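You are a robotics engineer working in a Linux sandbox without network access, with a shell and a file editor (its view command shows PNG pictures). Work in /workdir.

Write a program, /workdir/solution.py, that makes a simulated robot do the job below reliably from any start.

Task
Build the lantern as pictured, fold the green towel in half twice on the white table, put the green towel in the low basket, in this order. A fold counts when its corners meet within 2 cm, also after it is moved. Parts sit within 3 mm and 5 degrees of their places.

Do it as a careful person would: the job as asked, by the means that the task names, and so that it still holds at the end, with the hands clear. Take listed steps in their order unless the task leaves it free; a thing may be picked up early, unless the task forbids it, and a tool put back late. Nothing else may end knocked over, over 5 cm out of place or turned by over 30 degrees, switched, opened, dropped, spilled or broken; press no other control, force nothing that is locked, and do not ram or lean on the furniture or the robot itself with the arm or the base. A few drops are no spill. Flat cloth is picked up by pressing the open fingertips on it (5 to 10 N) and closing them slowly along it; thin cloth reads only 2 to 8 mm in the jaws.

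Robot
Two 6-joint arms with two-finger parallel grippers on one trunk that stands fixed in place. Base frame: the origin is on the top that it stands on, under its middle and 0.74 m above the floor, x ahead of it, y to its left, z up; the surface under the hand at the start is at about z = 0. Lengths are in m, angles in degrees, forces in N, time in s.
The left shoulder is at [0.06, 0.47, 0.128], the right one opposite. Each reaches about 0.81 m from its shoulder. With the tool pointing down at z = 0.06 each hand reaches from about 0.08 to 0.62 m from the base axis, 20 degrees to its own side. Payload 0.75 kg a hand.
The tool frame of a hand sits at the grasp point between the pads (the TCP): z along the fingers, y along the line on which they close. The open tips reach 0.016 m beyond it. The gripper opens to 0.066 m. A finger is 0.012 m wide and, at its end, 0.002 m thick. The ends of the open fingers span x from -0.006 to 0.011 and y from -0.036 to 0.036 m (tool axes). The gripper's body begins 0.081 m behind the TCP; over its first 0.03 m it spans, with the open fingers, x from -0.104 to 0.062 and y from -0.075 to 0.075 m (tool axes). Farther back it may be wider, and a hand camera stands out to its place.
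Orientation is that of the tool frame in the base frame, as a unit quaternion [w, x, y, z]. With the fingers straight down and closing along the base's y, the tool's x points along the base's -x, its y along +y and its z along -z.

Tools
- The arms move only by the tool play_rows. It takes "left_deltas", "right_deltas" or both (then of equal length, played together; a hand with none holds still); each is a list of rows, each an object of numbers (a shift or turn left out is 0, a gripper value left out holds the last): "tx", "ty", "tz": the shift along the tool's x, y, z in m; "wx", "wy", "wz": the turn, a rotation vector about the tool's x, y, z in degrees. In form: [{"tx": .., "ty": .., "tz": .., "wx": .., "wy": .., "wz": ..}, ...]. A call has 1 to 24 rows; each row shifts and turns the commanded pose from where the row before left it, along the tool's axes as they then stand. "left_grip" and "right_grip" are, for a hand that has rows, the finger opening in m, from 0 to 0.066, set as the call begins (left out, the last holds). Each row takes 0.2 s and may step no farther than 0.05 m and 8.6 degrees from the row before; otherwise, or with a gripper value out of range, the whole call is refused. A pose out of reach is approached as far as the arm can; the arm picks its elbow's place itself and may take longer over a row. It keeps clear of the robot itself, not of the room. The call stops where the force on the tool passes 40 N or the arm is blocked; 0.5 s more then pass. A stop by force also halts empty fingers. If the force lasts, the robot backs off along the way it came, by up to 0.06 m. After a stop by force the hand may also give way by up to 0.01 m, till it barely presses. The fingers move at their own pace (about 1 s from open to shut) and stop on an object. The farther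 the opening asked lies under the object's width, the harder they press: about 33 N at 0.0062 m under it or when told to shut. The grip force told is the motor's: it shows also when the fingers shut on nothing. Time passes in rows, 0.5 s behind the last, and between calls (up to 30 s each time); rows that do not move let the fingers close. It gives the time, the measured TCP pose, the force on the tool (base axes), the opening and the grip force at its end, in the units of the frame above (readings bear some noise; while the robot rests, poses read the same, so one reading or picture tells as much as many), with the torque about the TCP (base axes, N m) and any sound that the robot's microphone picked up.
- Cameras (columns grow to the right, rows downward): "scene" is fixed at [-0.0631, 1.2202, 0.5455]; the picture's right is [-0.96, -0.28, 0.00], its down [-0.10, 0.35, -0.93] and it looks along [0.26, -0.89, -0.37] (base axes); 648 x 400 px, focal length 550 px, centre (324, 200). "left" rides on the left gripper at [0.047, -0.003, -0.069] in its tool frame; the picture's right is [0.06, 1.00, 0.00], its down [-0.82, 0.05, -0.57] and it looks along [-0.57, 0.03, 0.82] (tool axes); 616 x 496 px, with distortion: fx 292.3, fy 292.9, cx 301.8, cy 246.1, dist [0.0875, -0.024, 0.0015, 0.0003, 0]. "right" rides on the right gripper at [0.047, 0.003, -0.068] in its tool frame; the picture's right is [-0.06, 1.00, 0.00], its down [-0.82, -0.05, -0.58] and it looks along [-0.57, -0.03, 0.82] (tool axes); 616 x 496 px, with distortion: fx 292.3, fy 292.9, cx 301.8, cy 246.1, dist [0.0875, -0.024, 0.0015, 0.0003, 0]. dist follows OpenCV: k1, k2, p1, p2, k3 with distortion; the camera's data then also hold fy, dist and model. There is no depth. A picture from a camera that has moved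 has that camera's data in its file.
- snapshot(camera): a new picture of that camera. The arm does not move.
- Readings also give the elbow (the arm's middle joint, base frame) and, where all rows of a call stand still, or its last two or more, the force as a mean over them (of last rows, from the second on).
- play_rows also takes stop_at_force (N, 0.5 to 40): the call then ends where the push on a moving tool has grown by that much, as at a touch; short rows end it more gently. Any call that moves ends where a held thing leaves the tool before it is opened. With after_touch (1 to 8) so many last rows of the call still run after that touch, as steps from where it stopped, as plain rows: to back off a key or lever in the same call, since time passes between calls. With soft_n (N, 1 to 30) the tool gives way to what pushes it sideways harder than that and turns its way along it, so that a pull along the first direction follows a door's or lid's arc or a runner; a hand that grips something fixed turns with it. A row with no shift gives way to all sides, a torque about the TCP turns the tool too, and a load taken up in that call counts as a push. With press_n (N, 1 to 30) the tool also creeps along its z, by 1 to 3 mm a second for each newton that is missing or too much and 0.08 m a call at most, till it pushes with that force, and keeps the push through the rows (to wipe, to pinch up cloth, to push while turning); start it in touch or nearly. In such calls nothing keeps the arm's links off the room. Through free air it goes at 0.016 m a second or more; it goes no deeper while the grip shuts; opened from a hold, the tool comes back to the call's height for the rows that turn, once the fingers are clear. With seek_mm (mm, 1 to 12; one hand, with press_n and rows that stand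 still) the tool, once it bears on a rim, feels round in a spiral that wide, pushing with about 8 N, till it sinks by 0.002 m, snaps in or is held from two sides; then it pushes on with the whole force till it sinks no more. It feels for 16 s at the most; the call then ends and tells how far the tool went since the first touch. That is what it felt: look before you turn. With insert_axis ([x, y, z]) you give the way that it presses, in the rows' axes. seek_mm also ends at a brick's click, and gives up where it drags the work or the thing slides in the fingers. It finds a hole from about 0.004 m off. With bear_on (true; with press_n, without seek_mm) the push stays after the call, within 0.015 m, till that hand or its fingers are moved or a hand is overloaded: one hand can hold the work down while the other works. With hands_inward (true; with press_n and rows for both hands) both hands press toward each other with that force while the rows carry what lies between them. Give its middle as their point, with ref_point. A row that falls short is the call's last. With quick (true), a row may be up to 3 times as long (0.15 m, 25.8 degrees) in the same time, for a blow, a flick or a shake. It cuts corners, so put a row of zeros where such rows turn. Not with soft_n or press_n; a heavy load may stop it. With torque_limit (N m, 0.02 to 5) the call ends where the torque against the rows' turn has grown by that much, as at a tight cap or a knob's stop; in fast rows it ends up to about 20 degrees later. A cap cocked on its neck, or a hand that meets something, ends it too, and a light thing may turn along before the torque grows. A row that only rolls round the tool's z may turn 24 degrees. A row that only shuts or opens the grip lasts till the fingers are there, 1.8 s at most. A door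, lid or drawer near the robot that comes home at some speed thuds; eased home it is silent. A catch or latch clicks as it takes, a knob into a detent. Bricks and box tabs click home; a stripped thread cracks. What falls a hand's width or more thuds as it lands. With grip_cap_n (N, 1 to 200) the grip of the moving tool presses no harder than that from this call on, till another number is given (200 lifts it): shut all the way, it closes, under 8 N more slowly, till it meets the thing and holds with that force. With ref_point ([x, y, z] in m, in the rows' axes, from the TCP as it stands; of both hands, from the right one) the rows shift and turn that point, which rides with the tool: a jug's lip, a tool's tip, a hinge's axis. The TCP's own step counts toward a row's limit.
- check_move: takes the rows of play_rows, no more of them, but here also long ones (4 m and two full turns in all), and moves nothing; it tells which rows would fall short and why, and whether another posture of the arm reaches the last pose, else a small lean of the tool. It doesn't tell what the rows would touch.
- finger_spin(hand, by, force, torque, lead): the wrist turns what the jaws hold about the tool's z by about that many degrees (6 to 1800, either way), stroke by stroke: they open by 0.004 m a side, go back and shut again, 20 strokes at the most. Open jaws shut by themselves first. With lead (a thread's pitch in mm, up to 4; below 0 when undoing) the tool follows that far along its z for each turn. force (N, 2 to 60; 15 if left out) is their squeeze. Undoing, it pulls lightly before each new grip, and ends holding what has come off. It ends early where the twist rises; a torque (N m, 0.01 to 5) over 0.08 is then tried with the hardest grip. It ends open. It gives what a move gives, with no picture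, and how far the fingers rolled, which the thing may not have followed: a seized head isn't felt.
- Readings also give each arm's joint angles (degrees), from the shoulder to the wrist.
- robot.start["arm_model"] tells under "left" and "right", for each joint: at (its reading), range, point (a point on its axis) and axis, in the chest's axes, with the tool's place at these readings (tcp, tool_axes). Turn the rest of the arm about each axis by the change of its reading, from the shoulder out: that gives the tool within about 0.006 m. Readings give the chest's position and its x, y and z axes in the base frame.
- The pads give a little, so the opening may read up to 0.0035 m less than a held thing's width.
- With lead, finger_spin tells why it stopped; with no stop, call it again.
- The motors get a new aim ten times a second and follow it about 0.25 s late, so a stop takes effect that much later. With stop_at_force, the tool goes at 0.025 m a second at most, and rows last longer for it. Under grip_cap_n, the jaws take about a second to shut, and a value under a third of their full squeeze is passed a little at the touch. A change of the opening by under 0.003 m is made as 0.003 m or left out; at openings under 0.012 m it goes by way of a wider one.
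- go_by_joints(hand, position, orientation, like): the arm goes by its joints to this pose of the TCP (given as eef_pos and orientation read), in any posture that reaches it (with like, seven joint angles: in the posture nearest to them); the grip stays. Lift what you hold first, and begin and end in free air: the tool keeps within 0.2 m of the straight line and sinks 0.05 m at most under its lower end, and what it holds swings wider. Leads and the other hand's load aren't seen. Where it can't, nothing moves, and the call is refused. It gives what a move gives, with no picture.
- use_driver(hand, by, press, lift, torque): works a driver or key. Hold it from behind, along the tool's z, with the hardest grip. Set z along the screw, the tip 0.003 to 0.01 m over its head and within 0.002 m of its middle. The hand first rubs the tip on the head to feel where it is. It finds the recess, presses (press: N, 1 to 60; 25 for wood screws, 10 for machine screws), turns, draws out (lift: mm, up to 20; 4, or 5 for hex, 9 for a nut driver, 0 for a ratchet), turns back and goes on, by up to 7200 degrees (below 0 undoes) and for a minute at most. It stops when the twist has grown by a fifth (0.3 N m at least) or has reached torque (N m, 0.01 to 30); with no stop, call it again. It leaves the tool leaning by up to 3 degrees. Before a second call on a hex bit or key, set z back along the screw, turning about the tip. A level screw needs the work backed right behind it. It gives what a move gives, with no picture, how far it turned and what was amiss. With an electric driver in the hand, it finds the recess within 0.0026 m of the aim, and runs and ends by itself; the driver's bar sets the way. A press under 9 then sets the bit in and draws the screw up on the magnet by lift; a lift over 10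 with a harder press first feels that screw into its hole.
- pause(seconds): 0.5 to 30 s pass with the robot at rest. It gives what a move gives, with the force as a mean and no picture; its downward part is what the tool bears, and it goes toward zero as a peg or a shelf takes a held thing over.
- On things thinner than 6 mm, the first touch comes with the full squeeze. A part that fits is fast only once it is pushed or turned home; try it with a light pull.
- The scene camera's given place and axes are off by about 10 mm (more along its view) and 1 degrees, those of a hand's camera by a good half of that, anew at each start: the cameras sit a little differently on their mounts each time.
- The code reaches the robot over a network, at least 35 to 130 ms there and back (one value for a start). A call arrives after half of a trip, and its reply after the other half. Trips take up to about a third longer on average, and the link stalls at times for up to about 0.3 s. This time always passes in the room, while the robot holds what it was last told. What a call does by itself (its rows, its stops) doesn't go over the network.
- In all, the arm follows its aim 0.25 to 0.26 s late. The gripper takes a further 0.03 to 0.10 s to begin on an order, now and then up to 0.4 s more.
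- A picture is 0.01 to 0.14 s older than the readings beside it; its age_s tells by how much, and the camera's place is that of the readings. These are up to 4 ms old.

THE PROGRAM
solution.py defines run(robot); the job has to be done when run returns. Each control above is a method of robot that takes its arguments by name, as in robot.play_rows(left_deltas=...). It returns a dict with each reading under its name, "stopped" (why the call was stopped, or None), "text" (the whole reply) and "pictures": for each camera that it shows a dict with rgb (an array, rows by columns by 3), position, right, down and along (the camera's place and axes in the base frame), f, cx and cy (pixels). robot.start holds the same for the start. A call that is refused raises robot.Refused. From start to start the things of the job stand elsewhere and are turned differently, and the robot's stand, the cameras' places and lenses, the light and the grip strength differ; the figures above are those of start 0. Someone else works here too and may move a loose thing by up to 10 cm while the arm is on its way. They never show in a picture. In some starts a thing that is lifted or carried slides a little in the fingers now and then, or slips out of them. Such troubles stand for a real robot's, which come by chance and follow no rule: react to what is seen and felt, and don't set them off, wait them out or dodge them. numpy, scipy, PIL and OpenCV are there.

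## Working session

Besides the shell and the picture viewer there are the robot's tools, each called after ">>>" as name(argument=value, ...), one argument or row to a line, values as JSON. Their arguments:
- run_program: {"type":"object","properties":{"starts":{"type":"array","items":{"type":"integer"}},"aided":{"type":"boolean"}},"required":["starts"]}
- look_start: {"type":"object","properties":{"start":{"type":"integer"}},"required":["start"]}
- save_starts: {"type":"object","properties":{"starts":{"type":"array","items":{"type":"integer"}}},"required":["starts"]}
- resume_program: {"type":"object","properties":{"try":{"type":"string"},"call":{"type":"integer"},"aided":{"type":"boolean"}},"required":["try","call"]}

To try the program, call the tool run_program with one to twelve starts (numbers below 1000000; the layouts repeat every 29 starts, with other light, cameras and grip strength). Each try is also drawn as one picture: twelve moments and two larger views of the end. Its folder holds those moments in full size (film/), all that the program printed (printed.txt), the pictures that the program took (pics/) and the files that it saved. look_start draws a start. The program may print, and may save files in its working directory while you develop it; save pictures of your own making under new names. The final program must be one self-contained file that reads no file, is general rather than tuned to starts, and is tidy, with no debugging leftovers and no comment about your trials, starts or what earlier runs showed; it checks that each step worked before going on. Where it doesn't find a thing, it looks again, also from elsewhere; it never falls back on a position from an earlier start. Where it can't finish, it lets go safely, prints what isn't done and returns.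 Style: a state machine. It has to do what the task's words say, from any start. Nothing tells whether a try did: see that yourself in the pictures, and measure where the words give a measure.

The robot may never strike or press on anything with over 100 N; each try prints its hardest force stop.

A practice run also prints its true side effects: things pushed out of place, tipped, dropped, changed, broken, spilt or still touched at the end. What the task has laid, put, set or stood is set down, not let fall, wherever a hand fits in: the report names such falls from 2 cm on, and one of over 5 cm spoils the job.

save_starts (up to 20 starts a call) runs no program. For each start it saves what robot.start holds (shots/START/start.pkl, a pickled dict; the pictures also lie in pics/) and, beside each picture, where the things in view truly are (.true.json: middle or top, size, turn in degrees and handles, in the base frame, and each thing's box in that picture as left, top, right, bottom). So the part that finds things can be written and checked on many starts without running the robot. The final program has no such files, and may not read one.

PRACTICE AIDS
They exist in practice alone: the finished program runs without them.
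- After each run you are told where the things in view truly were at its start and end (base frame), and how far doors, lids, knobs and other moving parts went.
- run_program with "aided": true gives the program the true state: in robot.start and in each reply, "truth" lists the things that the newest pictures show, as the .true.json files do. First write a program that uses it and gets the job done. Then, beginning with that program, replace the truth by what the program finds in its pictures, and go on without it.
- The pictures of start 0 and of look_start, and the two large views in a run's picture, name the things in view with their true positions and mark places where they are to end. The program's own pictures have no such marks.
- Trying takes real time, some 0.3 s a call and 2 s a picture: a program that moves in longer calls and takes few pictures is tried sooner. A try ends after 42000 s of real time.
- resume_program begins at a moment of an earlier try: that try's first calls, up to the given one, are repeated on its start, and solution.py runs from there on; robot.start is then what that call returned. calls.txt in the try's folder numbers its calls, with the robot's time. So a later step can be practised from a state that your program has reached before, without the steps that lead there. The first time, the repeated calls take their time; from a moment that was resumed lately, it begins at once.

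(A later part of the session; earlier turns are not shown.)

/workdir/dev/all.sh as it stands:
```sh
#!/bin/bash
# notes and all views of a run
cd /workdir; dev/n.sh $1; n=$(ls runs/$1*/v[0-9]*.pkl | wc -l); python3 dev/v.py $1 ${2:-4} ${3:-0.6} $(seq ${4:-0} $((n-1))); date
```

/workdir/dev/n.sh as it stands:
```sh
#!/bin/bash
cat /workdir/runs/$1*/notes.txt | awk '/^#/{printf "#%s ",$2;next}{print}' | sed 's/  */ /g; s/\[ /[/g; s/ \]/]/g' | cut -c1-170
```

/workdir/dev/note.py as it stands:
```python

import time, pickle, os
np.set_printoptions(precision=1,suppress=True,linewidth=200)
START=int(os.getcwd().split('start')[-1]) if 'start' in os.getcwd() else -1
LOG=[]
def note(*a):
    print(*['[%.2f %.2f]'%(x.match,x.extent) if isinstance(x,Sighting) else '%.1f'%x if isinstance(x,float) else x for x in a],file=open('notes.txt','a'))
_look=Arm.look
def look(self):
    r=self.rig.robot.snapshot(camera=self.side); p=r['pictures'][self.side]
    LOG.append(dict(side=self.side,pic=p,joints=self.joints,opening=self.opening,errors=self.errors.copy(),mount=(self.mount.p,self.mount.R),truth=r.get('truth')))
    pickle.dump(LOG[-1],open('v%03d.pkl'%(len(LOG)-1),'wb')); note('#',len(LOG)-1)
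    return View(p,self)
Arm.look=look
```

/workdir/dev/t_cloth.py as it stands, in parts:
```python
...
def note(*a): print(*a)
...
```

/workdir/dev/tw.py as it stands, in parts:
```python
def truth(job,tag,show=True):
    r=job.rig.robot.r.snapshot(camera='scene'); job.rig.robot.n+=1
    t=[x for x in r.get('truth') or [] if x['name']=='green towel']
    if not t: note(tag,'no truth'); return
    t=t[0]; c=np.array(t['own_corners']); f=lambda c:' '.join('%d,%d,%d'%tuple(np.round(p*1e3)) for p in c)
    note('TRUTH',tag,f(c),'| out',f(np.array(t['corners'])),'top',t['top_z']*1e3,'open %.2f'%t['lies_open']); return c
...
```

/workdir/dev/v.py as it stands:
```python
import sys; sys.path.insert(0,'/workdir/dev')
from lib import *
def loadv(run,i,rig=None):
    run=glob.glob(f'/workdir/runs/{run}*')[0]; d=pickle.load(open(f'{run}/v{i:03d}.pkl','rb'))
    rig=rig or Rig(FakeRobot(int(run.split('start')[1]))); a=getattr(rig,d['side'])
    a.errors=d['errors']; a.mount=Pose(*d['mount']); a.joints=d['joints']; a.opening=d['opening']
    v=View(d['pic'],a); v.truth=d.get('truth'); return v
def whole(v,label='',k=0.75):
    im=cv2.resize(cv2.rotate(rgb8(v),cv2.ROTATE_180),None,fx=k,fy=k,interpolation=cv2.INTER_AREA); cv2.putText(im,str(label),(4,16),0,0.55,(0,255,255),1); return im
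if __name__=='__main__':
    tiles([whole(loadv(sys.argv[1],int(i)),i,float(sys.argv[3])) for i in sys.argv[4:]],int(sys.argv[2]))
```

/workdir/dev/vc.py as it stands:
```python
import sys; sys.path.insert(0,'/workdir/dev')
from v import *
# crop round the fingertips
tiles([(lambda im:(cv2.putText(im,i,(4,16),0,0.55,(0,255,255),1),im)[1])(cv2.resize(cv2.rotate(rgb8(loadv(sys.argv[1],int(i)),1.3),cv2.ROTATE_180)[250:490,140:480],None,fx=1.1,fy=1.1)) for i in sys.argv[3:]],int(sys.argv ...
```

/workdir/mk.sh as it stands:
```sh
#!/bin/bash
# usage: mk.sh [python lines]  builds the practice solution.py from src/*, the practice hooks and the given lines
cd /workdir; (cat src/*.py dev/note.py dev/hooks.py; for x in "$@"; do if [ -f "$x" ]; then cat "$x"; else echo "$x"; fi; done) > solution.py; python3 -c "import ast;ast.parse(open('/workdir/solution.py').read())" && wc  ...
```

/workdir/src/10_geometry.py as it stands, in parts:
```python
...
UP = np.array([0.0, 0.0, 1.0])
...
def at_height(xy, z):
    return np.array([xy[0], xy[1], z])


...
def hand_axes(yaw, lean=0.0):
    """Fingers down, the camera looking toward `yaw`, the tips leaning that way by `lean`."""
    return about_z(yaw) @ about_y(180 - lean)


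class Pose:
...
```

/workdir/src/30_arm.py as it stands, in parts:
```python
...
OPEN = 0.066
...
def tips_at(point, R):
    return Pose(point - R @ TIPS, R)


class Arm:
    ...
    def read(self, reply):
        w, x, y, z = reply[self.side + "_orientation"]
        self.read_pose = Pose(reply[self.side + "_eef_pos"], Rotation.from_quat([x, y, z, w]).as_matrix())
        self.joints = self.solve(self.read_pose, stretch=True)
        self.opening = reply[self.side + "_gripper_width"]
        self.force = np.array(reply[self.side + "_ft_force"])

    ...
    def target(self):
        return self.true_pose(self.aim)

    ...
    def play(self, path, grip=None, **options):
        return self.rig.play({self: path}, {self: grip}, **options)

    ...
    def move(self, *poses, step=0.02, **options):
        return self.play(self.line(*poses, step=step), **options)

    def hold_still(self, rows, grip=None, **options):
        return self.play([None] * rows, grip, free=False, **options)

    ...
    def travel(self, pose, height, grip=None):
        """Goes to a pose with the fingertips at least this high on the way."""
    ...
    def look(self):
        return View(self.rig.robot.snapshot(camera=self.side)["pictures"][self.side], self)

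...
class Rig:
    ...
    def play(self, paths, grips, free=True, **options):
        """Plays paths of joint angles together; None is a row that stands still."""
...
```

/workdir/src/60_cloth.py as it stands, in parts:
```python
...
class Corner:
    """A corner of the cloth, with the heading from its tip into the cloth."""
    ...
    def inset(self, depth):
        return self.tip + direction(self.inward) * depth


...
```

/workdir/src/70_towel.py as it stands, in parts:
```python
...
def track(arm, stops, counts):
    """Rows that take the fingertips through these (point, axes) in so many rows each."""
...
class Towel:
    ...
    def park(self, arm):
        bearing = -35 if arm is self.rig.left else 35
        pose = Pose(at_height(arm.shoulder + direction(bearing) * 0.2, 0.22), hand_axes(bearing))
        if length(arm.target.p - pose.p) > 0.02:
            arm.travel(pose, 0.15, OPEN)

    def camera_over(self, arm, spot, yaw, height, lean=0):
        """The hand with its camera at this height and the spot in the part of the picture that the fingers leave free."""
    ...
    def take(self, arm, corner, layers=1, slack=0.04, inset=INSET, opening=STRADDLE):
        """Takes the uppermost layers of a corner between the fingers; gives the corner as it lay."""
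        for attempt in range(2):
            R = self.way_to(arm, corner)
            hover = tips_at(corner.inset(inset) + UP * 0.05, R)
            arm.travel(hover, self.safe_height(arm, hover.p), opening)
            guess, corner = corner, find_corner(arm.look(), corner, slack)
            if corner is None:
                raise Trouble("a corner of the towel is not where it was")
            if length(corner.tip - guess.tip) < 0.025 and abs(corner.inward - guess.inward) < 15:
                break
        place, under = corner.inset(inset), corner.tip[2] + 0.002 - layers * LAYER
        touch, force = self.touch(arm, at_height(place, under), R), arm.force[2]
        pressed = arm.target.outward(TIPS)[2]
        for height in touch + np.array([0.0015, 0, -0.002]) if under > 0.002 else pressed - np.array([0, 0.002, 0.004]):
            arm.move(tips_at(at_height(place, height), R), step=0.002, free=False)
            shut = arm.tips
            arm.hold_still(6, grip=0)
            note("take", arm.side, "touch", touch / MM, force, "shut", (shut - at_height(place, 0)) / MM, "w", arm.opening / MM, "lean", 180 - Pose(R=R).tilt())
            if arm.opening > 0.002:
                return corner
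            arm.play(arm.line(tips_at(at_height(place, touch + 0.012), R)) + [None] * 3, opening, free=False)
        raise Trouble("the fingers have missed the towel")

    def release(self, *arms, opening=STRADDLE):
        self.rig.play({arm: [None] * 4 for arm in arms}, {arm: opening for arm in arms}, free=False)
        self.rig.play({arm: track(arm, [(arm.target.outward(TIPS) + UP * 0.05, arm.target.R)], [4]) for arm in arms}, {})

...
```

View /workdir/out/m.png

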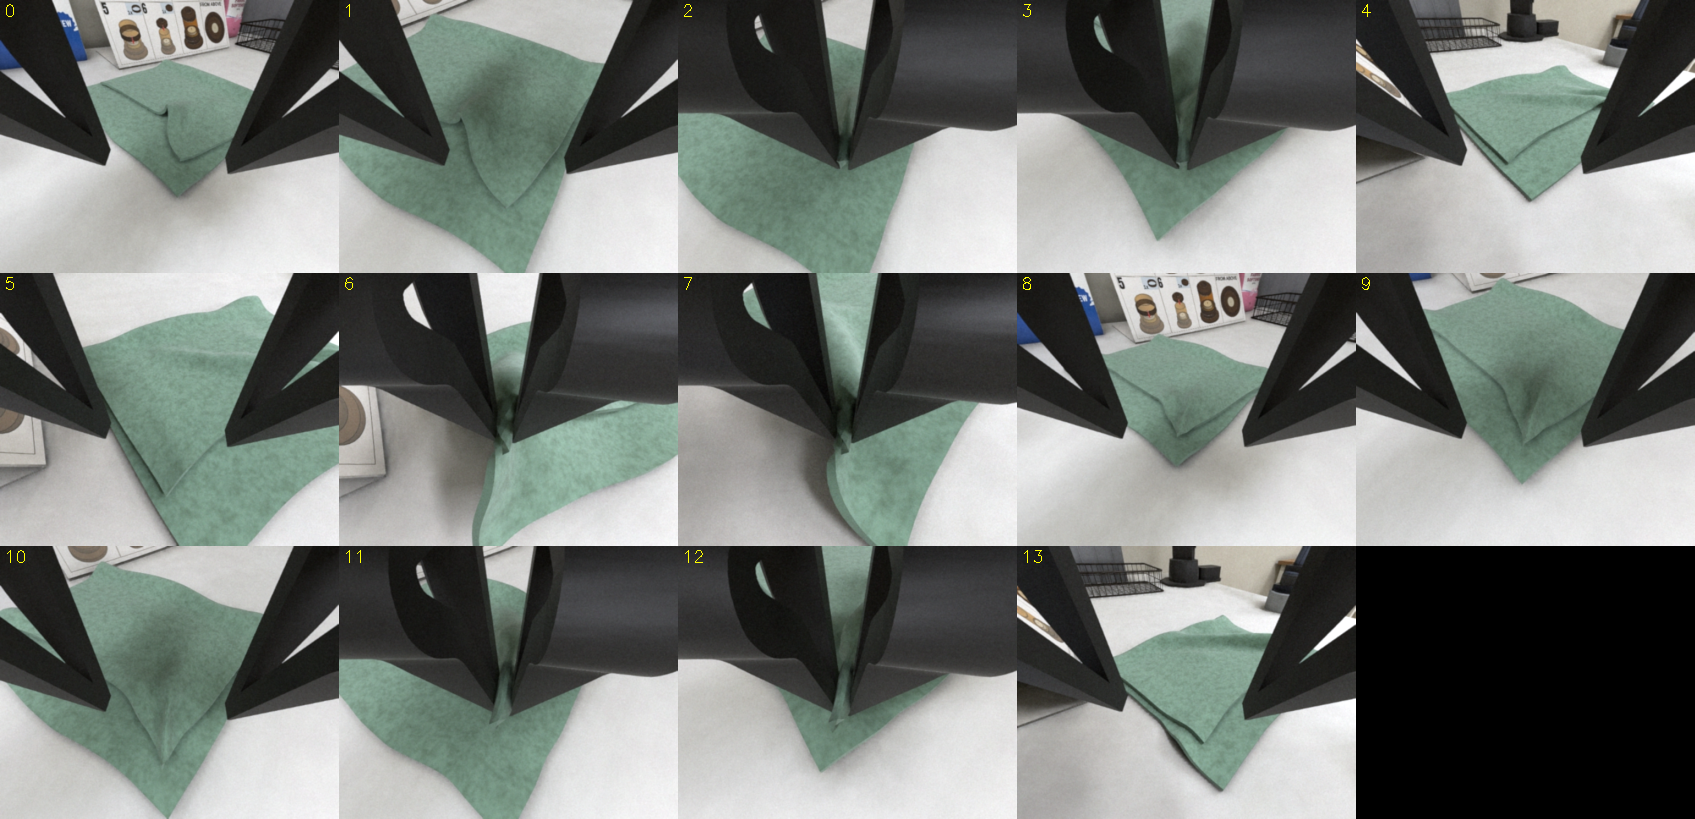

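```bash
cd /workdir && cat > dev/e6.py <<'E'
RESUME=('040_start107',291)
@experiment
def PATCH(job,T,L,R,mark):
    k=Corner([0.199,0.185,0.008],-45); Rr=hand_axes(-45)
    def see(tag):
        L.travel(T.camera_over(L,k.tip,k.inward,0.13,lean=24),0.06,OPEN); L.look(); truth(job,tag)
    see('before')
    p=k.inset(0.022)
    L.travel(tips_at(at_height(p,0.05),Rr),0.06,0.0); L.hold_still(3)
    L.move(tips_at(at_height(p,0.004),Rr),step=0.006,free=False); note(L.tips*1e3,L.force); L.look(); truth(job,'pressed')
    L.move(tips_at(at_height(p,0.05),Rr),step=0.01); see('patted')
    p=k.inset(0.035)
    L.travel(tips_at(at_height(p,0.05),Rr),0.06,0.0); L.hold_still(3)
    L.move(tips_at(at_height(p,0.004),Rr),step=0.006,free=False); note(L.tips*1e3,L.force); L.look(); truth(job,'pressed')
    L.hold_still(5,grip=0.035); L.look(); truth(job,'spread')
    L.move(tips_at(at_height(p,0.05),Rr),step=0.01); see('ironed')
E
./mk.sh dev/tw.py dev/e6.py
```

```text
1672 solution.py
```

>>> resume_program(
  try="040_start107",
  call=291,
  aided=true,
)

```text
start 107: the program ran to its end; ended at 459 s after 24 calls; force stops 0; side effects: none; picture: runs/041_start107/film.png
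truly, at the start (base frame, m): lantern foot middle [0.299, 0.406, 0.015], turned 133.0 degrees; lantern cup middle [0.338, 0.16, 0.007], turned 165.0 degrees; lantern tealight middle [0.367, 0.3, 0.009], turned 78.0 degrees; lantern glass middle [0.567, 0.192, 0.035], turned 173.0 degrees; lantern band middle [0.455, 0.354, 0.008], turned 94.0 degrees; lantern crown middle [0.441, 0.171, 0.013], turned -93.0 degrees; green towel middle [0.384, -0.1, 0.004], its own corners [[0.233, -0.323, 0.003], [0.384, -0.21, 0.008], [0.521, 0.132, 0.003], [0.42, -0.044, 0.008]], 82% lying open; white table top [0.35, -0.1, 0.0], turned -90.0 degrees; low basket top [0.397, -0.458, 0.004], turned -91.0 degrees; leaflet middle [0.645, -0.099, 0.133], turned -88.0 degrees; laundry powder box middle [0.7, 0.25, 0.118], turned -90.0 degrees; low basket middle [0.397, -0.458, 0.034], turned -91.0 degrees
truly, at the end (base frame, m): lantern foot middle [0.3, 0.405, 0.015], turned 133.0 degrees; lantern glass middle [0.3, 0.405, 0.059], turned -157.0 degrees; lantern band middle [0.3, 0.404, 0.032], turned 98.0 degrees; lantern crown middle [0.299, 0.405, 0.1], turned -61.0 degrees; green towel middle [0.352, 0.121, 0.007], its own corners [[0.203, 0.208, 0.03], [0.462, 0.232, 0.009], [0.47, 0.269, 0.003], [0.193, 0.214, 0.004]], 52% lying open; white table top [0.35, -0.1, 0.0], turned -90.0 degrees; low basket top [0.397, -0.458, 0.004], turned -91.0 degrees; low basket middle [0.397, -0.458, 0.034], turned -91.0 degrees; parts bin middle [0.395, -0.66, 0.063], turned -90.0 degrees
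```

```bash
cd /workdir && dev/all.sh 041 3 0.9 | sed 's/| out.*top/top/'
```

```text
#0 TRUTH before 189,190,34 460,231,9 468,269,3 184,201,6 top 37.0 open 0.52
[215.6 168.8 5.3] [1.1 -1. 2.5]
#1 TRUTH pressed 198,202,26 460,231,9 468,269,3 184,201,3 top 34.0 open 0.52
#2 TRUTH patted 192,195,33 460,231,9 468,269,3 184,202,5 top 36.0 open 0.53
[224.5 159.1 6.] [1. 0.2 5.5]
#3 TRUTH pressed 196,198,24 460,231,9 468,269,3 184,202,3 top 32.0 open 0.53
#4 TRUTH spread 208,211,26 461,232,9 469,269,3 195,213,3 top 32.0 open 0.51
#5 TRUTH ironed 203,208,30 462,232,9 470,269,3 193,214,4 top 34.0 open 0.52
== end None call 315 real 0
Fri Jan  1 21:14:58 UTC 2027
```

View /workdir/out/m.png

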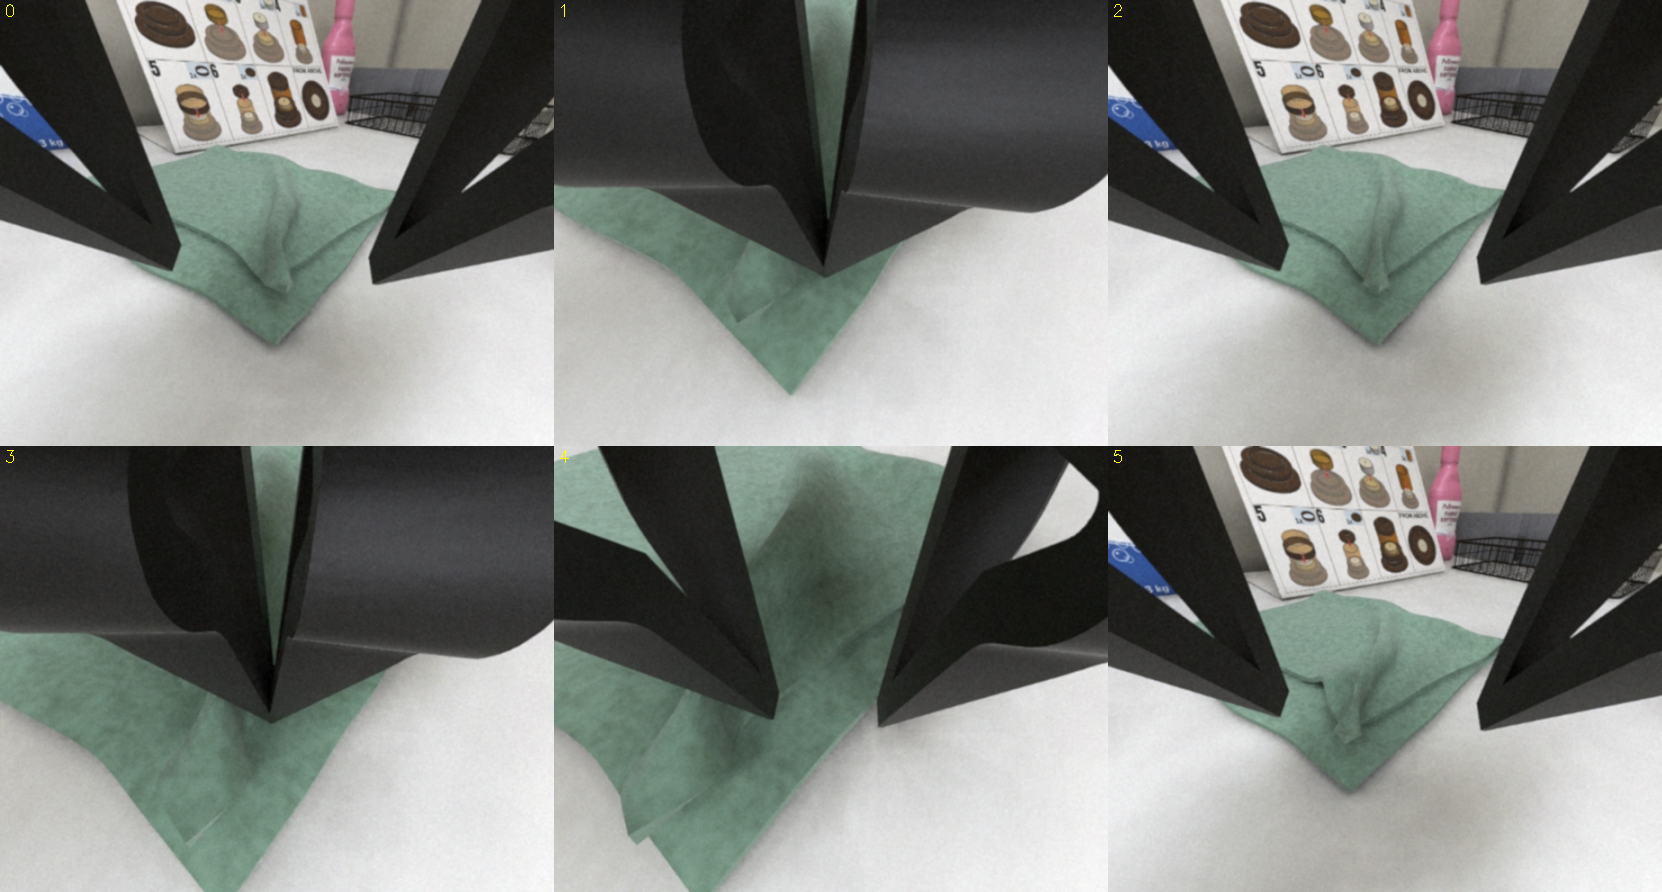

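```bash
cd /workdir && python3 - <<'E'
p='src/70_towel.py'; s=open(p).read()
s=s.replace("touch + np.array([0.0015, 0, -0.002])","max(touch + 0.0015, under + 0.002) - np.array([0, 0.0015, 0.003])")
open(p,'w').write(s)
E
cat > dev/e7.py <<'E'
RESUME=('036_start107',200)
@experiment
def PATCH(job,T,L,R,mark):
    k=job.f1; k.tip=np.array([0.378,-0.132,0.008]); k.inward=-25; T.park(R)
    spot=k.tip+UP*0.02; Rl=hand_axes(-65,55); L.travel(Pose(spot-Rl@np.array([0.04,0,0.10]),Rl),0.15,OPEN); L.look()
    T.way_to=lambda arm,c: hand_axes(c.inward,0)
    try:
      for inset,h in ((0.008,0.03),(0.012,0.03),(0.016,0.035),(0.008,0.012),(0.024,0.04)):
        k=T.take(R,k,inset=inset); L.look(); note('inset',inset*1e3,'h',h*1e3,'hand',R.tips*1e3)
        p=k.inset(inset); R.play(track(R,[(k.inset(inset+0.02)+UP*0.06,R.target.R),(at_height(k.inset(inset*1.5+0.1*h),0.008+h),R.target.R)],[4,4])); L.look(); truth(job,'held'); note('hand',R.tips*1e3,R.opening*1e3)
        T.release(R,opening=0.04); L.look(); truth(job,'released')
    finally: del T.way_to
E
./mk.sh dev/tw.py dev/e7.py
```

```text
1668 solution.py
```

>>> resume_program(
  try="036_start107",
  call=200,
  aided=true,
)

```text
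start 107: the program ran to its end; ended at 414 s after 83 calls; force stops 0; side effects: none; picture: runs/042_start107/film.png
truly, at the start (base frame, m): lantern foot middle [0.299, 0.406, 0.015], turned 133.0 degrees; lantern cup middle [0.338, 0.16, 0.007], turned 165.0 degrees; lantern tealight middle [0.367, 0.3, 0.009], turned 78.0 degrees; lantern glass middle [0.567, 0.192, 0.035], turned 173.0 degrees; lantern band middle [0.455, 0.354, 0.008], turned 94.0 degrees; lantern crown middle [0.441, 0.171, 0.013], turned -93.0 degrees; green towel middle [0.384, -0.1, 0.004], its own corners [[0.233, -0.323, 0.003], [0.384, -0.21, 0.008], [0.521, 0.132, 0.003], [0.42, -0.044, 0.008]], 82% lying open; white table top [0.35, -0.1, 0.0], turned -90.0 degrees; low basket top [0.397, -0.458, 0.004], turned -91.0 degrees; leaflet middle [0.645, -0.099, 0.133], turned -88.0 degrees; laundry powder box middle [0.7, 0.25, 0.118], turned -90.0 degrees; low basket middle [0.397, -0.458, 0.034], turned -91.0 degrees
truly, at the end (base frame, m): lantern foot middle [0.3, 0.405, 0.015], turned 133.0 degrees; lantern glass middle [0.3, 0.405, 0.059], turned -157.0 degrees; lantern band middle [0.3, 0.404, 0.032], turned 98.0 degrees; lantern crown middle [0.299, 0.405, 0.1], turned -61.0 degrees; green towel middle [0.354, -0.014, 0.003], its own corners [[0.233, -0.259, 0.003], [0.526, -0.225, 0.008], [0.47, 0.223, 0.003], [0.179, 0.191, 0.006]], 100% lying open; white table top [0.35, -0.1, 0.0], turned -90.0 degrees; low basket top [0.397, -0.458, 0.004], turned -91.0 degrees; leaflet middle [0.645, -0.099, 0.133], turned -88.0 degrees; low basket middle [0.397, -0.458, 0.034], turned -91.0 degrees; fabric softener middle [0.7, -0.45, 0.132], turned -90.0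 degrees; lid middle [0.7, -0.45, 0.249], turned -90.0 degrees
```

```bash
cd /workdir && dev/n.sh 042 | grep -v '^ touch' | sed 's/| out.*top/top/'; python3 dev/vc.py 042 4 $(seq 1 $(( $(ls runs/042*/v0*.pkl | wc -l) - 1 )))
```

```text
#0 #1 corner [376. -134.] 20 -70 0.81 0.81
take right touch 2.5 9.8 shut [0.8 -0.9 5.2] w 3.3 lean 0.0
#2 inset 8.0 h 30.0 hand [385.3 -136.7 8.9]
#3 TRUTH held 233,-259,3 377,-132,40 470,223,3 179,191,6 top 44.0 open 0.93
hand [389.5 -140.1 38.] 3.3
#4 TRUTH released 233,-259,3 369,-125,9 470,223,3 179,191,6 top 21.0 open 0.94
#5 corner [378. -132.] 17.0 -70.0 0.79 0.84
take right touch 2.5 7.0 shut [1.2 0.5 5.3] w 3.6 lean 0.0
#6 inset 12.0 h 30.0 hand [391.4 -135.5 10.4]
#7 TRUTH held 233,-259,3 383,-133,37 470,223,3 179,191,6 top 51.0 open 0.93
hand [397.1 -141.9 37.8] 3.6
#8 TRUTH released 233,-259,3 381,-123,9 470,223,3 179,191,6 top 25.0 open 0.94
#9 corner [388. -130.] 12.5 -74.5 0.80 0.86
take right touch 2.5 7.1 shut [1.9 -0.1 5.1] w 4.3 lean 0.0
#10 inset 16.0 h 35.0 hand [404.1 -138. 8.2]
#11 TRUTH held 233,-259,3 397,-134,45 470,223,3 179,191,6 top 61.0 open 0.94
hand [411.3 -143.9 43.2] 4.3
#12 TRUTH released 233,-259,3 402,-120,8 470,223,3 179,191,6 top 22.0 open 0.96
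#13 corner [410. -127.] 2.0 -85.0 0.78 0.86
take right touch 2.4 8.0 shut [1.9 -0.5 7.] w 3.0 lean 0.0
#14 inset 8.0 h 12.0 hand [418.5 -132.5 9.]
#15 TRUTH held 233,-259,3 407,-125,20 470,223,3 179,191,6 top 29.0 open 0.95
hand [419.4 -134.5 19.9] 3.0
#16 TRUTH released 233,-259,3 403,-122,10 470,223,3 179,191,6 top 23.0 open 0.96
#17 corner [411. -130.] 3.5 -83.5 0.75 0.84
take right touch 2.5 7.1 shut [0.6 0.3 5.4] w 4.0 lean 0.0
#18 inset 24.0 h 40.0 hand [430.4 -145. 8.5]
#19 TRUTH held 233,-259,3 419,-134,62 470,223,3 179,191,6 top 74.0 open 0.93
hand [441.2 -155.5 49.] 4.0
#20 TRUTH released 233,-259,3 526,-225,8 470,223,3 179,191,6 top 8.0 open 1.00
== end None call 283 real 0
```

View /workdir/out/m.png

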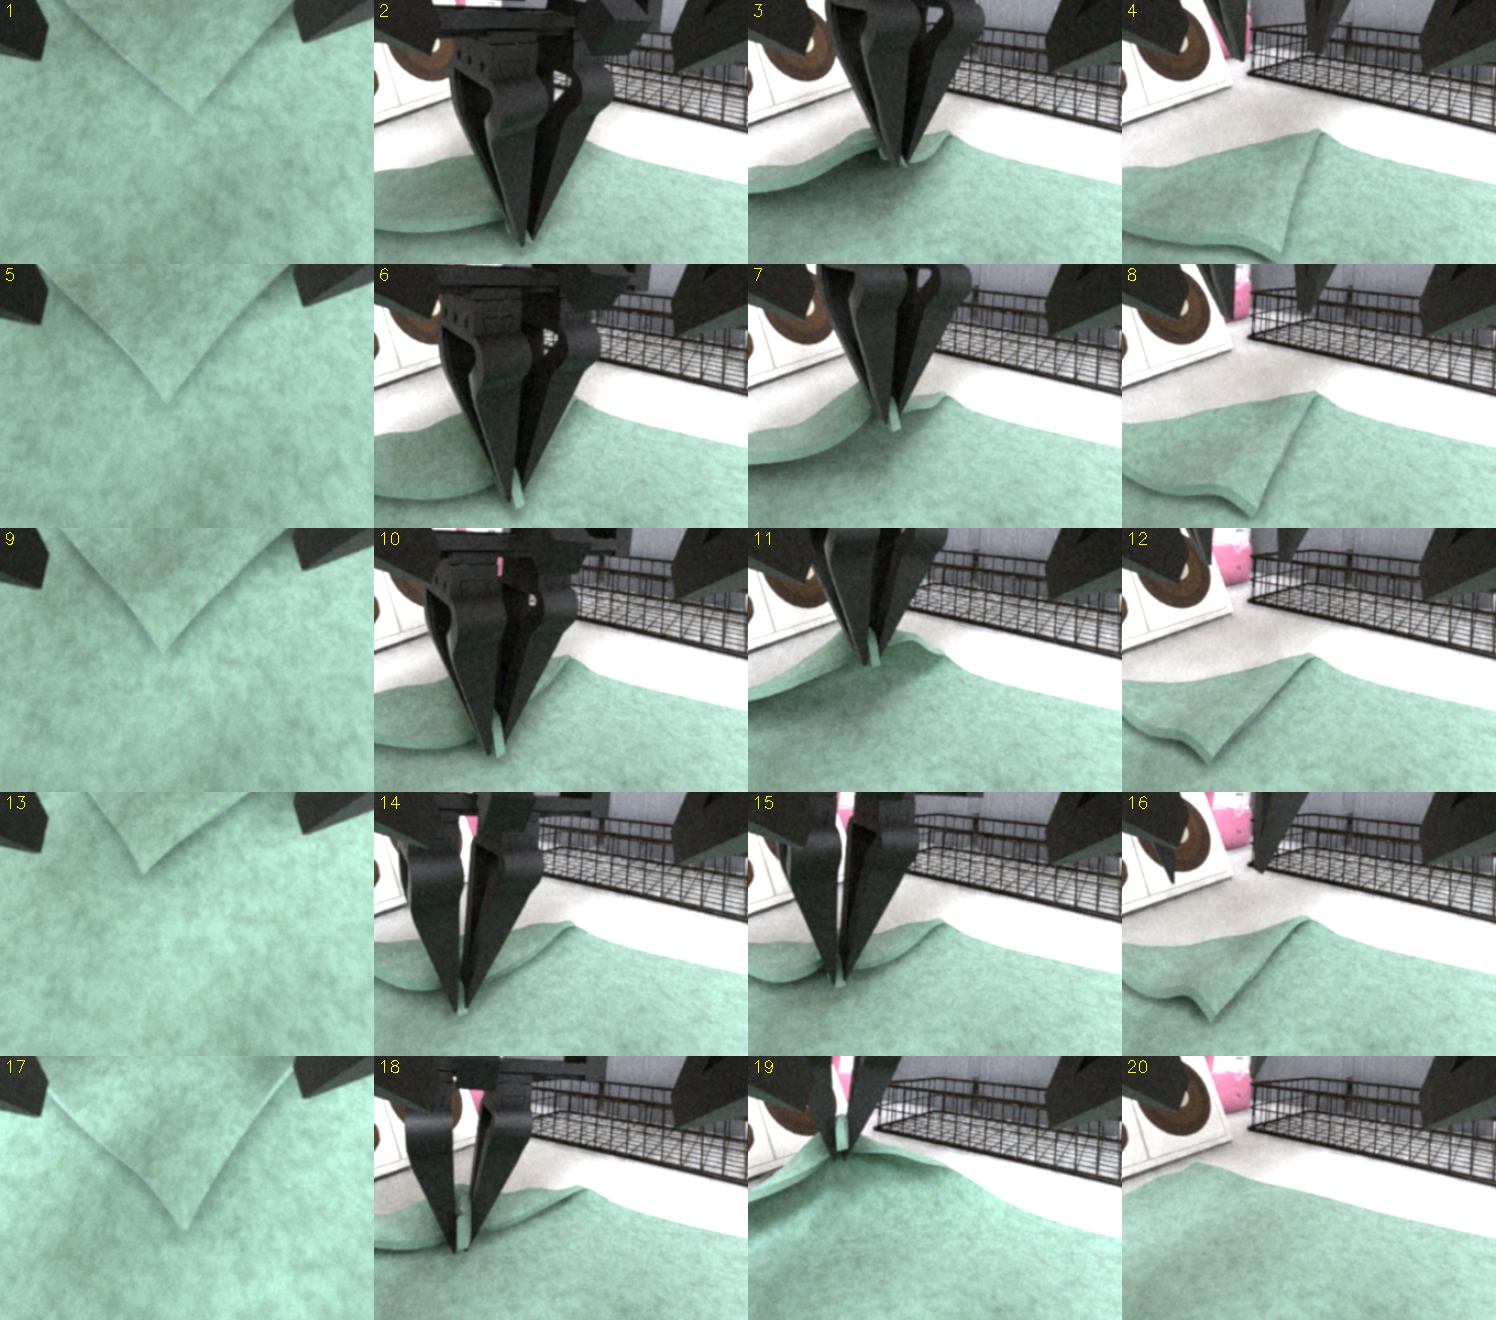

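```bash
cd /workdir && wc -l src/*.py dev/*.py && cat mk.sh && cat src/10_geometry.py src/20_camera.py
```

```text
   101 src/10_geometry.py
   159 src/20_camera.py
   246 src/30_arm.py
   278 src/40_parts.py
   429 src/50_lantern.py
   129 src/60_cloth.py
   164 src/70_towel.py
    82 src/90_job.py
    45 dev/base0.py
    39 dev/cal1.py
    56 dev/cal2.py
    41 dev/cal3.py
    22 dev/cal4.py
    52 dev/cal5.py
    13 dev/cal6.py
    84 dev/cloth_lib.py
    27 dev/common.py
     9 dev/data.py
    14 dev/e1.py
    18 dev/e2.py
    13 dev/e3.py
    10 dev/e4.py
    10 dev/e5.py
    16 dev/e6.py
    12 dev/e7.py
    34 dev/exp_band.py
    25 dev/exp_cloth1.py
    25 dev/exp_cloth2.py
    42 dev/exp_cloth3.py
    21 dev/exp_cloth4.py
    15 dev/exp_cloth5.py
    15 dev/exp_cloth6.py
    16 dev/exp_cloth7.py
    14 dev/exp_cloth8.py
    36 dev/exp_fine.py
    19 dev/exp_fric.py
    18 dev/exp_l1.py
    18 dev/exp_step.py
    14 dev/exp_tv.py
    32 dev/hooks.py
    27 dev/kin0.py
    20 dev/lib.py
    18 dev/montage.py
    11 dev/mosaic.py
    14 dev/note.py
     5 dev/p_band.py
     5 dev/show.py
    30 dev/t_cal.py
     8 dev/t_cal2.py
     9 dev/t_chart.py
    32 dev/t_cloth.py
    19 dev/t_col.py
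    10 dev/t_cup.py
    23 dev/t_p2.py
    23 dev/t_parts.py
    20 dev/t_rims.py
     9 dev/t_survey.py
    12 dev/t_tea.py
    11 dev/t_tea2.py
    14 dev/t_zoom.py
     8 dev/truth.py
    22 dev/tw.py
    11 dev/v.py
     4 dev/vc.py
    92 dev/vis0.py
     7 dev/vv.py
  2877 total
#!/bin/bash
# usage: mk.sh [python lines]  builds the practice solution.py from src/*, the practice hooks and the given lines
cd /workdir; (cat src/*.py dev/note.py dev/hooks.py; for x in "$@"; do if [ -f "$x" ]; then cat "$x"; else echo "$x"; fi; done) > solution.py; python3 -c "import ast;ast.parse(open('/workdir/solution.py').read())" && wc -l solution.py
"""Builds the candle lantern, folds the green towel twice and lays it in the low basket.

Both arms read their own place a few degrees wrong, so each one first calibrates itself
from what its hand camera sees. A state machine (class Job) then does the steps in order
and checks each of them by eye or by touch before it goes on.
"""
import cv2
import numpy as np
from scipy.optimize import least_squares
from scipy.spatial.transform import Rotation

MM = 0.001
UP = np.array([0.0, 0.0, 1.0])


class Trouble(Exception):
    """A step has not worked; the state machine decides what follows."""


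# ---------------------------------------------------------------- geometry

def unit(v):
    return v / np.maximum(np.linalg.norm(v, axis=-1, keepdims=True), 1e-12)


def length(v):
    return float(np.linalg.norm(v))


def at_height(xy, z):
    return np.array([xy[0], xy[1], z])


def heading(v):
    return float(np.degrees(np.arctan2(v[1], v[0])))


def direction(degrees):
    return np.array([np.cos(np.radians(degrees)), np.sin(np.radians(degrees)), 0.0])


def wrapped(degrees):
    return (degrees + 180) % 360 - 180


def about_y(degrees):
    c, s = np.cos(np.radians(degrees)), np.sin(np.radians(degrees))
    return np.array([[c, 0, s], [0, 1, 0], [-s, 0, c]])


def about_z(degrees):
    c, s = np.cos(np.radians(degrees)), np.sin(np.radians(degrees))
    return np.array([[c, -s, 0], [s, c, 0], [0, 0, 1]])


def turned(vector):
    """Rotation matrix of a rotation vector in degrees."""
    return cv2.Rodrigues(np.radians(np.asarray(vector, float)))[0]


def turn_of(R):
    """Rotation vector in degrees of a rotation matrix."""
    return np.degrees(Rotation.from_matrix(R).as_rotvec())


def hand_axes(yaw, lean=0.0):
    """Fingers down, the camera looking toward `yaw`, the tips leaning that way by `lean`."""
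    return about_z(yaw) @ about_y(180 - lean)


class Pose:
    def __init__(self, p=(0, 0, 0), R=None):
        self.p = np.array(p, float)
        self.R = np.eye(3) if R is None else R

    @staticmethod
    def of(vector):
        """From a shift in mm and a rotation vector in degrees."""
        return Pose(np.asarray(vector[:3]) * MM, turned(vector[3:]))

    def __mul__(self, other):
        return Pose(self.p + self.R @ other.p, self.R @ other.R)

    def inverse(self):
        return Pose(-self.p @ self.R, self.R.T)

    def outward(self, points):
        return points @ self.R.T + self.p

    def inward(self, points):
        return (points - self.p) @ self.R

    def shifted(self, shift):
        return Pose(self.p + shift, self.R)

    def toward(self, other, share):
        return Pose(self.p + (other.p - self.p) * share, self.R @ turned(turn_of(self.R.T @ other.R) * share))

    def tilt(self):
        return float(np.degrees(np.arccos(np.clip(self.R[2, 2], -1, 1))))


# ---------------------------------------------------------------- pictures

def sample(image, pixels):
    pixels = np.asarray(pixels, np.float32)
    if pixels.ndim == 2:
        return sample(image, pixels[:, None])[:, 0]
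    return cv2.remap(image, pixels[..., 0], pixels[..., 1], cv2.INTER_LINEAR, borderMode=cv2.BORDER_REPLICATE)


def blurred(image, sigma):
    return cv2.GaussianBlur(image, (0, 0), sigma)


def disc(radius):
    return cv2.getStructuringElement(cv2.MORPH_ELLIPSE, (2 * radius + 1, 2 * radius + 1))


def find_steps(image, pixels, normals, mix, reach):
    """The clearest rise of a mix of colours along each normal: its place, and its slope against the darker side."""
    steps = np.arange(-reach - 2.5, reach + 2.51, 0.5)
    profile = (sample(image, pixels[:, None] + normals[:, None] * steps[:, None]) * mix[..., None, :]).sum(2)
    rise = profile[:, 5:-3] - profile[:, 3:-5]
    before, peak, after = rise[:, :-2], rise[:, 1:-1], rise[:, 2:]
    darker = np.minimum(np.abs(profile[:, :-10]), np.abs(profile[:, 10:]))
    contrast = peak / (darker + 0.02) * ((peak >= before) & (peak >= after))
    offset = steps[5:-5] + 0.25 * (before - after) / np.minimum(before - 2 * peak + after, -1e-9)
    best = np.arange(len(pixels)), contrast.argmax(1)
    return pixels + normals * np.clip(offset[best], -reach, reach)[:, None], contrast[best]


# Outline of a finger as its camera sees it (mm, tool frame, y from the pad outward):
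# the far edge, the end and the near edge.
FINGER_EDGES = np.array([[[-20.56, 4.87, -33.32], [-1.90, -0.36, 16.0]],
                         [[-1.48, -0.14, 16.0], [6.24, -0.10, 16.0]],
                         [[7.20, 4.14, 13.89], [16.44, 20.54, -28.34]]])


def finger_points(points, side, opening):
    return (np.asarray(points) * MM + [0, opening / 2, 0]) * [1, side, 1]


class View:
    """A picture of a hand camera, with the readings that tell where it was taken from."""

    def __init__(self, picture, arm):
        self.arm, self.joints, self.opening = arm, arm.joints, arm.opening
        self.focal = np.array([picture["f"], picture["fy"]])
        self.centre = np.array([picture["cx"], picture["cy"]]) - 0.5
        self.lens = np.array(picture["dist"], float)
        self.light = blurred((picture["rgb"].astype(np.float32) / 255) ** 2.2, 0.7)
        self.height, self.width = self.light.shape[:2]
        self.white = np.median(self.light[self.light[..., 1] >= np.percentile(self.light[..., 1], 85)], axis=0)
        self.light /= self.white
        coolness = np.clip(blurred((self.light[..., 2] + 0.03) / (self.light[..., 0] + 0.03), 0.7), 0.6, 1.05) ** 3
        self.channels = np.dstack([self.light, coolness])
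        self.place()

    def place(self):
        """Takes the camera's pose and the fingers' outline from the arm's present calibration."""
        self.tool = self.arm.true_pose(self.joints)
        self.camera = self.tool * self.arm.mount
        far, end, near = FINGER_EDGES
        outline = np.array([far[0] + (far[0] - far[1]) * 0.6, far[1], near[0] + [-1, -4.5, 3], near[1],
                            near[1] + [4, 15, -6], near[1] + [4, 70, -6], [-20, 70, -50]])
        outline = np.vstack([np.linspace(a, b, 8) for a, b in zip(outline, np.roll(outline, -1, 0))])
        fingers = np.zeros((self.height, self.width), np.uint8)
        for side in (1, -1):
            points = self.arm.mount.inward(finger_points(outline, side, self.opening))
            cv2.fillPoly(fingers, [np.int32(self.pixels(points))], 1)
        self.clear = 1 - cv2.dilate(fingers, disc(5)).astype(np.float32)
        self.clear[:3] = self.clear[-3:] = self.clear[:, :3] = self.clear[:, -3:] = 0

    def pixels(self, points):
        """Pixels of points in the camera's frame."""
        depth = np.maximum(points[..., 2], 1e-3)
        x, y = np.clip(points[..., 0] / depth, -4, 4), np.clip(points[..., 1] / depth, -4, 4)
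        k1, k2, p1, p2, k3 = self.lens
        r2 = np.minimum(x * x + y * y, 2.2)
        gain = 1 + r2 * (k1 + r2 * (k2 + r2 * k3))
        bent = [x * gain + 2 * p1 * x * y + p2 * (r2 + 2 * x * x), y * gain + p1 * (r2 + 2 * y * y) + 2 * p2 * x * y]
        return np.stack(bent, -1) * self.focal + self.centre

    def project(self, points):
        return self.pixels(self.camera.inward(points))

    def shows(self, pixels):
        return sample(self.clear, pixels) > 0.99

    def from_above(self, chart, z=0.0):
        """The picture laid on the level z as a chart, and where that is valid."""
        pixels = self.project(chart.points(z))
        return sample(self.light, pixels), self.shows(pixels)


class Chart:
    """A grid on the table; rows run along x, columns along y."""

    def __init__(self, low, high, step):
        self.low, self.step = np.array(low[:2], float), step
        self.shape = tuple(np.ceil((np.array(high[:2]) - self.low) / step).astype(int))

    def points(self, z=0.0):
        xy = self.place(np.moveaxis(np.indices(self.shape), 0, -1))
        return np.dstack([xy, np.full(self.shape, z)])

    def place(self, cells):
        return self.low + np.asarray(cells) * self.step

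    def cell(self, points):
        return (np.asarray(points)[..., :2] - self.low) / self.step

    def lookup(self, image, points):
        return sample(image.astype(np.float32), self.cell(points)[..., ::-1])


def find_mount(views, nominal):
    """Where the camera sits on the hand, from the outline of the open fingers."""
    view = views[0]
    image = np.mean([v.light for v in views], axis=0)

    def outline(start):
        shares = [np.linspace(start, 0.94, 24), np.linspace(0.25, 0.75, 6), np.linspace(0.06, 1 - start, 24)]
        points = np.vstack([a + (b - a) * s[:, None] for (a, b), s in zip(FINGER_EDGES, shares)])
        ahead = points + np.vstack([np.tile(unit(b - a), (len(s), 1)) for (a, b), s in zip(FINGER_EDGES, shares)])
        both = [np.vstack([finger_points(p, side, view.opening) for side in (1, -1)]) for p in (points, ahead)]
        return both[0], both[1], np.repeat([1, -1], len(points))[:, None]

    def mount(error):
        return Pose(nominal.p + error[:3] * MM, turned(error[3:]) @ nominal.R)

    def drawn(error, points, ahead, sides):
        pixels = view.pixels(mount(error).inward(points))
        along = unit(view.pixels(mount(error).inward(ahead)) - pixels)
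        return pixels, along[:, ::-1] * [1, -1] * sides

    shifts = np.mgrid[-22:23:2, -16:17:2, -22:23:2].reshape(3, -1).T
    tips = outline(0.45)
    normals = drawn(np.zeros(6), *tips)[1]
    pixels = view.pixels(nominal.inward(tips[0][None] - shifts[:, None] * MM))
    bright = blurred(np.clip(image[..., 1] / 0.25, 0, 1), 2.5)
    score = (sample(bright, pixels + 5 * normals) - sample(bright, pixels - 5 * normals)).mean(1)
    error = np.r_[shifts[score.argmax()], 0.0, 0.0, 0.0]
    for start, reach in ((0.45, 9), (0.25, 6), (0.06, 4), (0.06, 2)):
        edges = outline(start)
        pixels, normals = drawn(error, *edges)
        found, contrast = find_steps(image, pixels, normals, np.full(3, 1 / 3), reach)
        good = (contrast > 0.4) & (found > 3).all(1) & (found < [view.width - 4, view.height - 4]).all(1)

        def misfit(e):
            gaps = ((drawn(e, *edges)[0] - found) * normals).sum(1)
            return np.r_[gaps[good] / 0.6, e[:3] / 8, e[3:] / 0.7]

        fit = least_squares(misfit, error, loss="cauchy")
        error = fit.x
    if (np.abs(fit.fun[:-6]) < 1).sum() < 55:
        raise Trouble("the fingers do not stand out in the pictures")
    return mount(error)
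```

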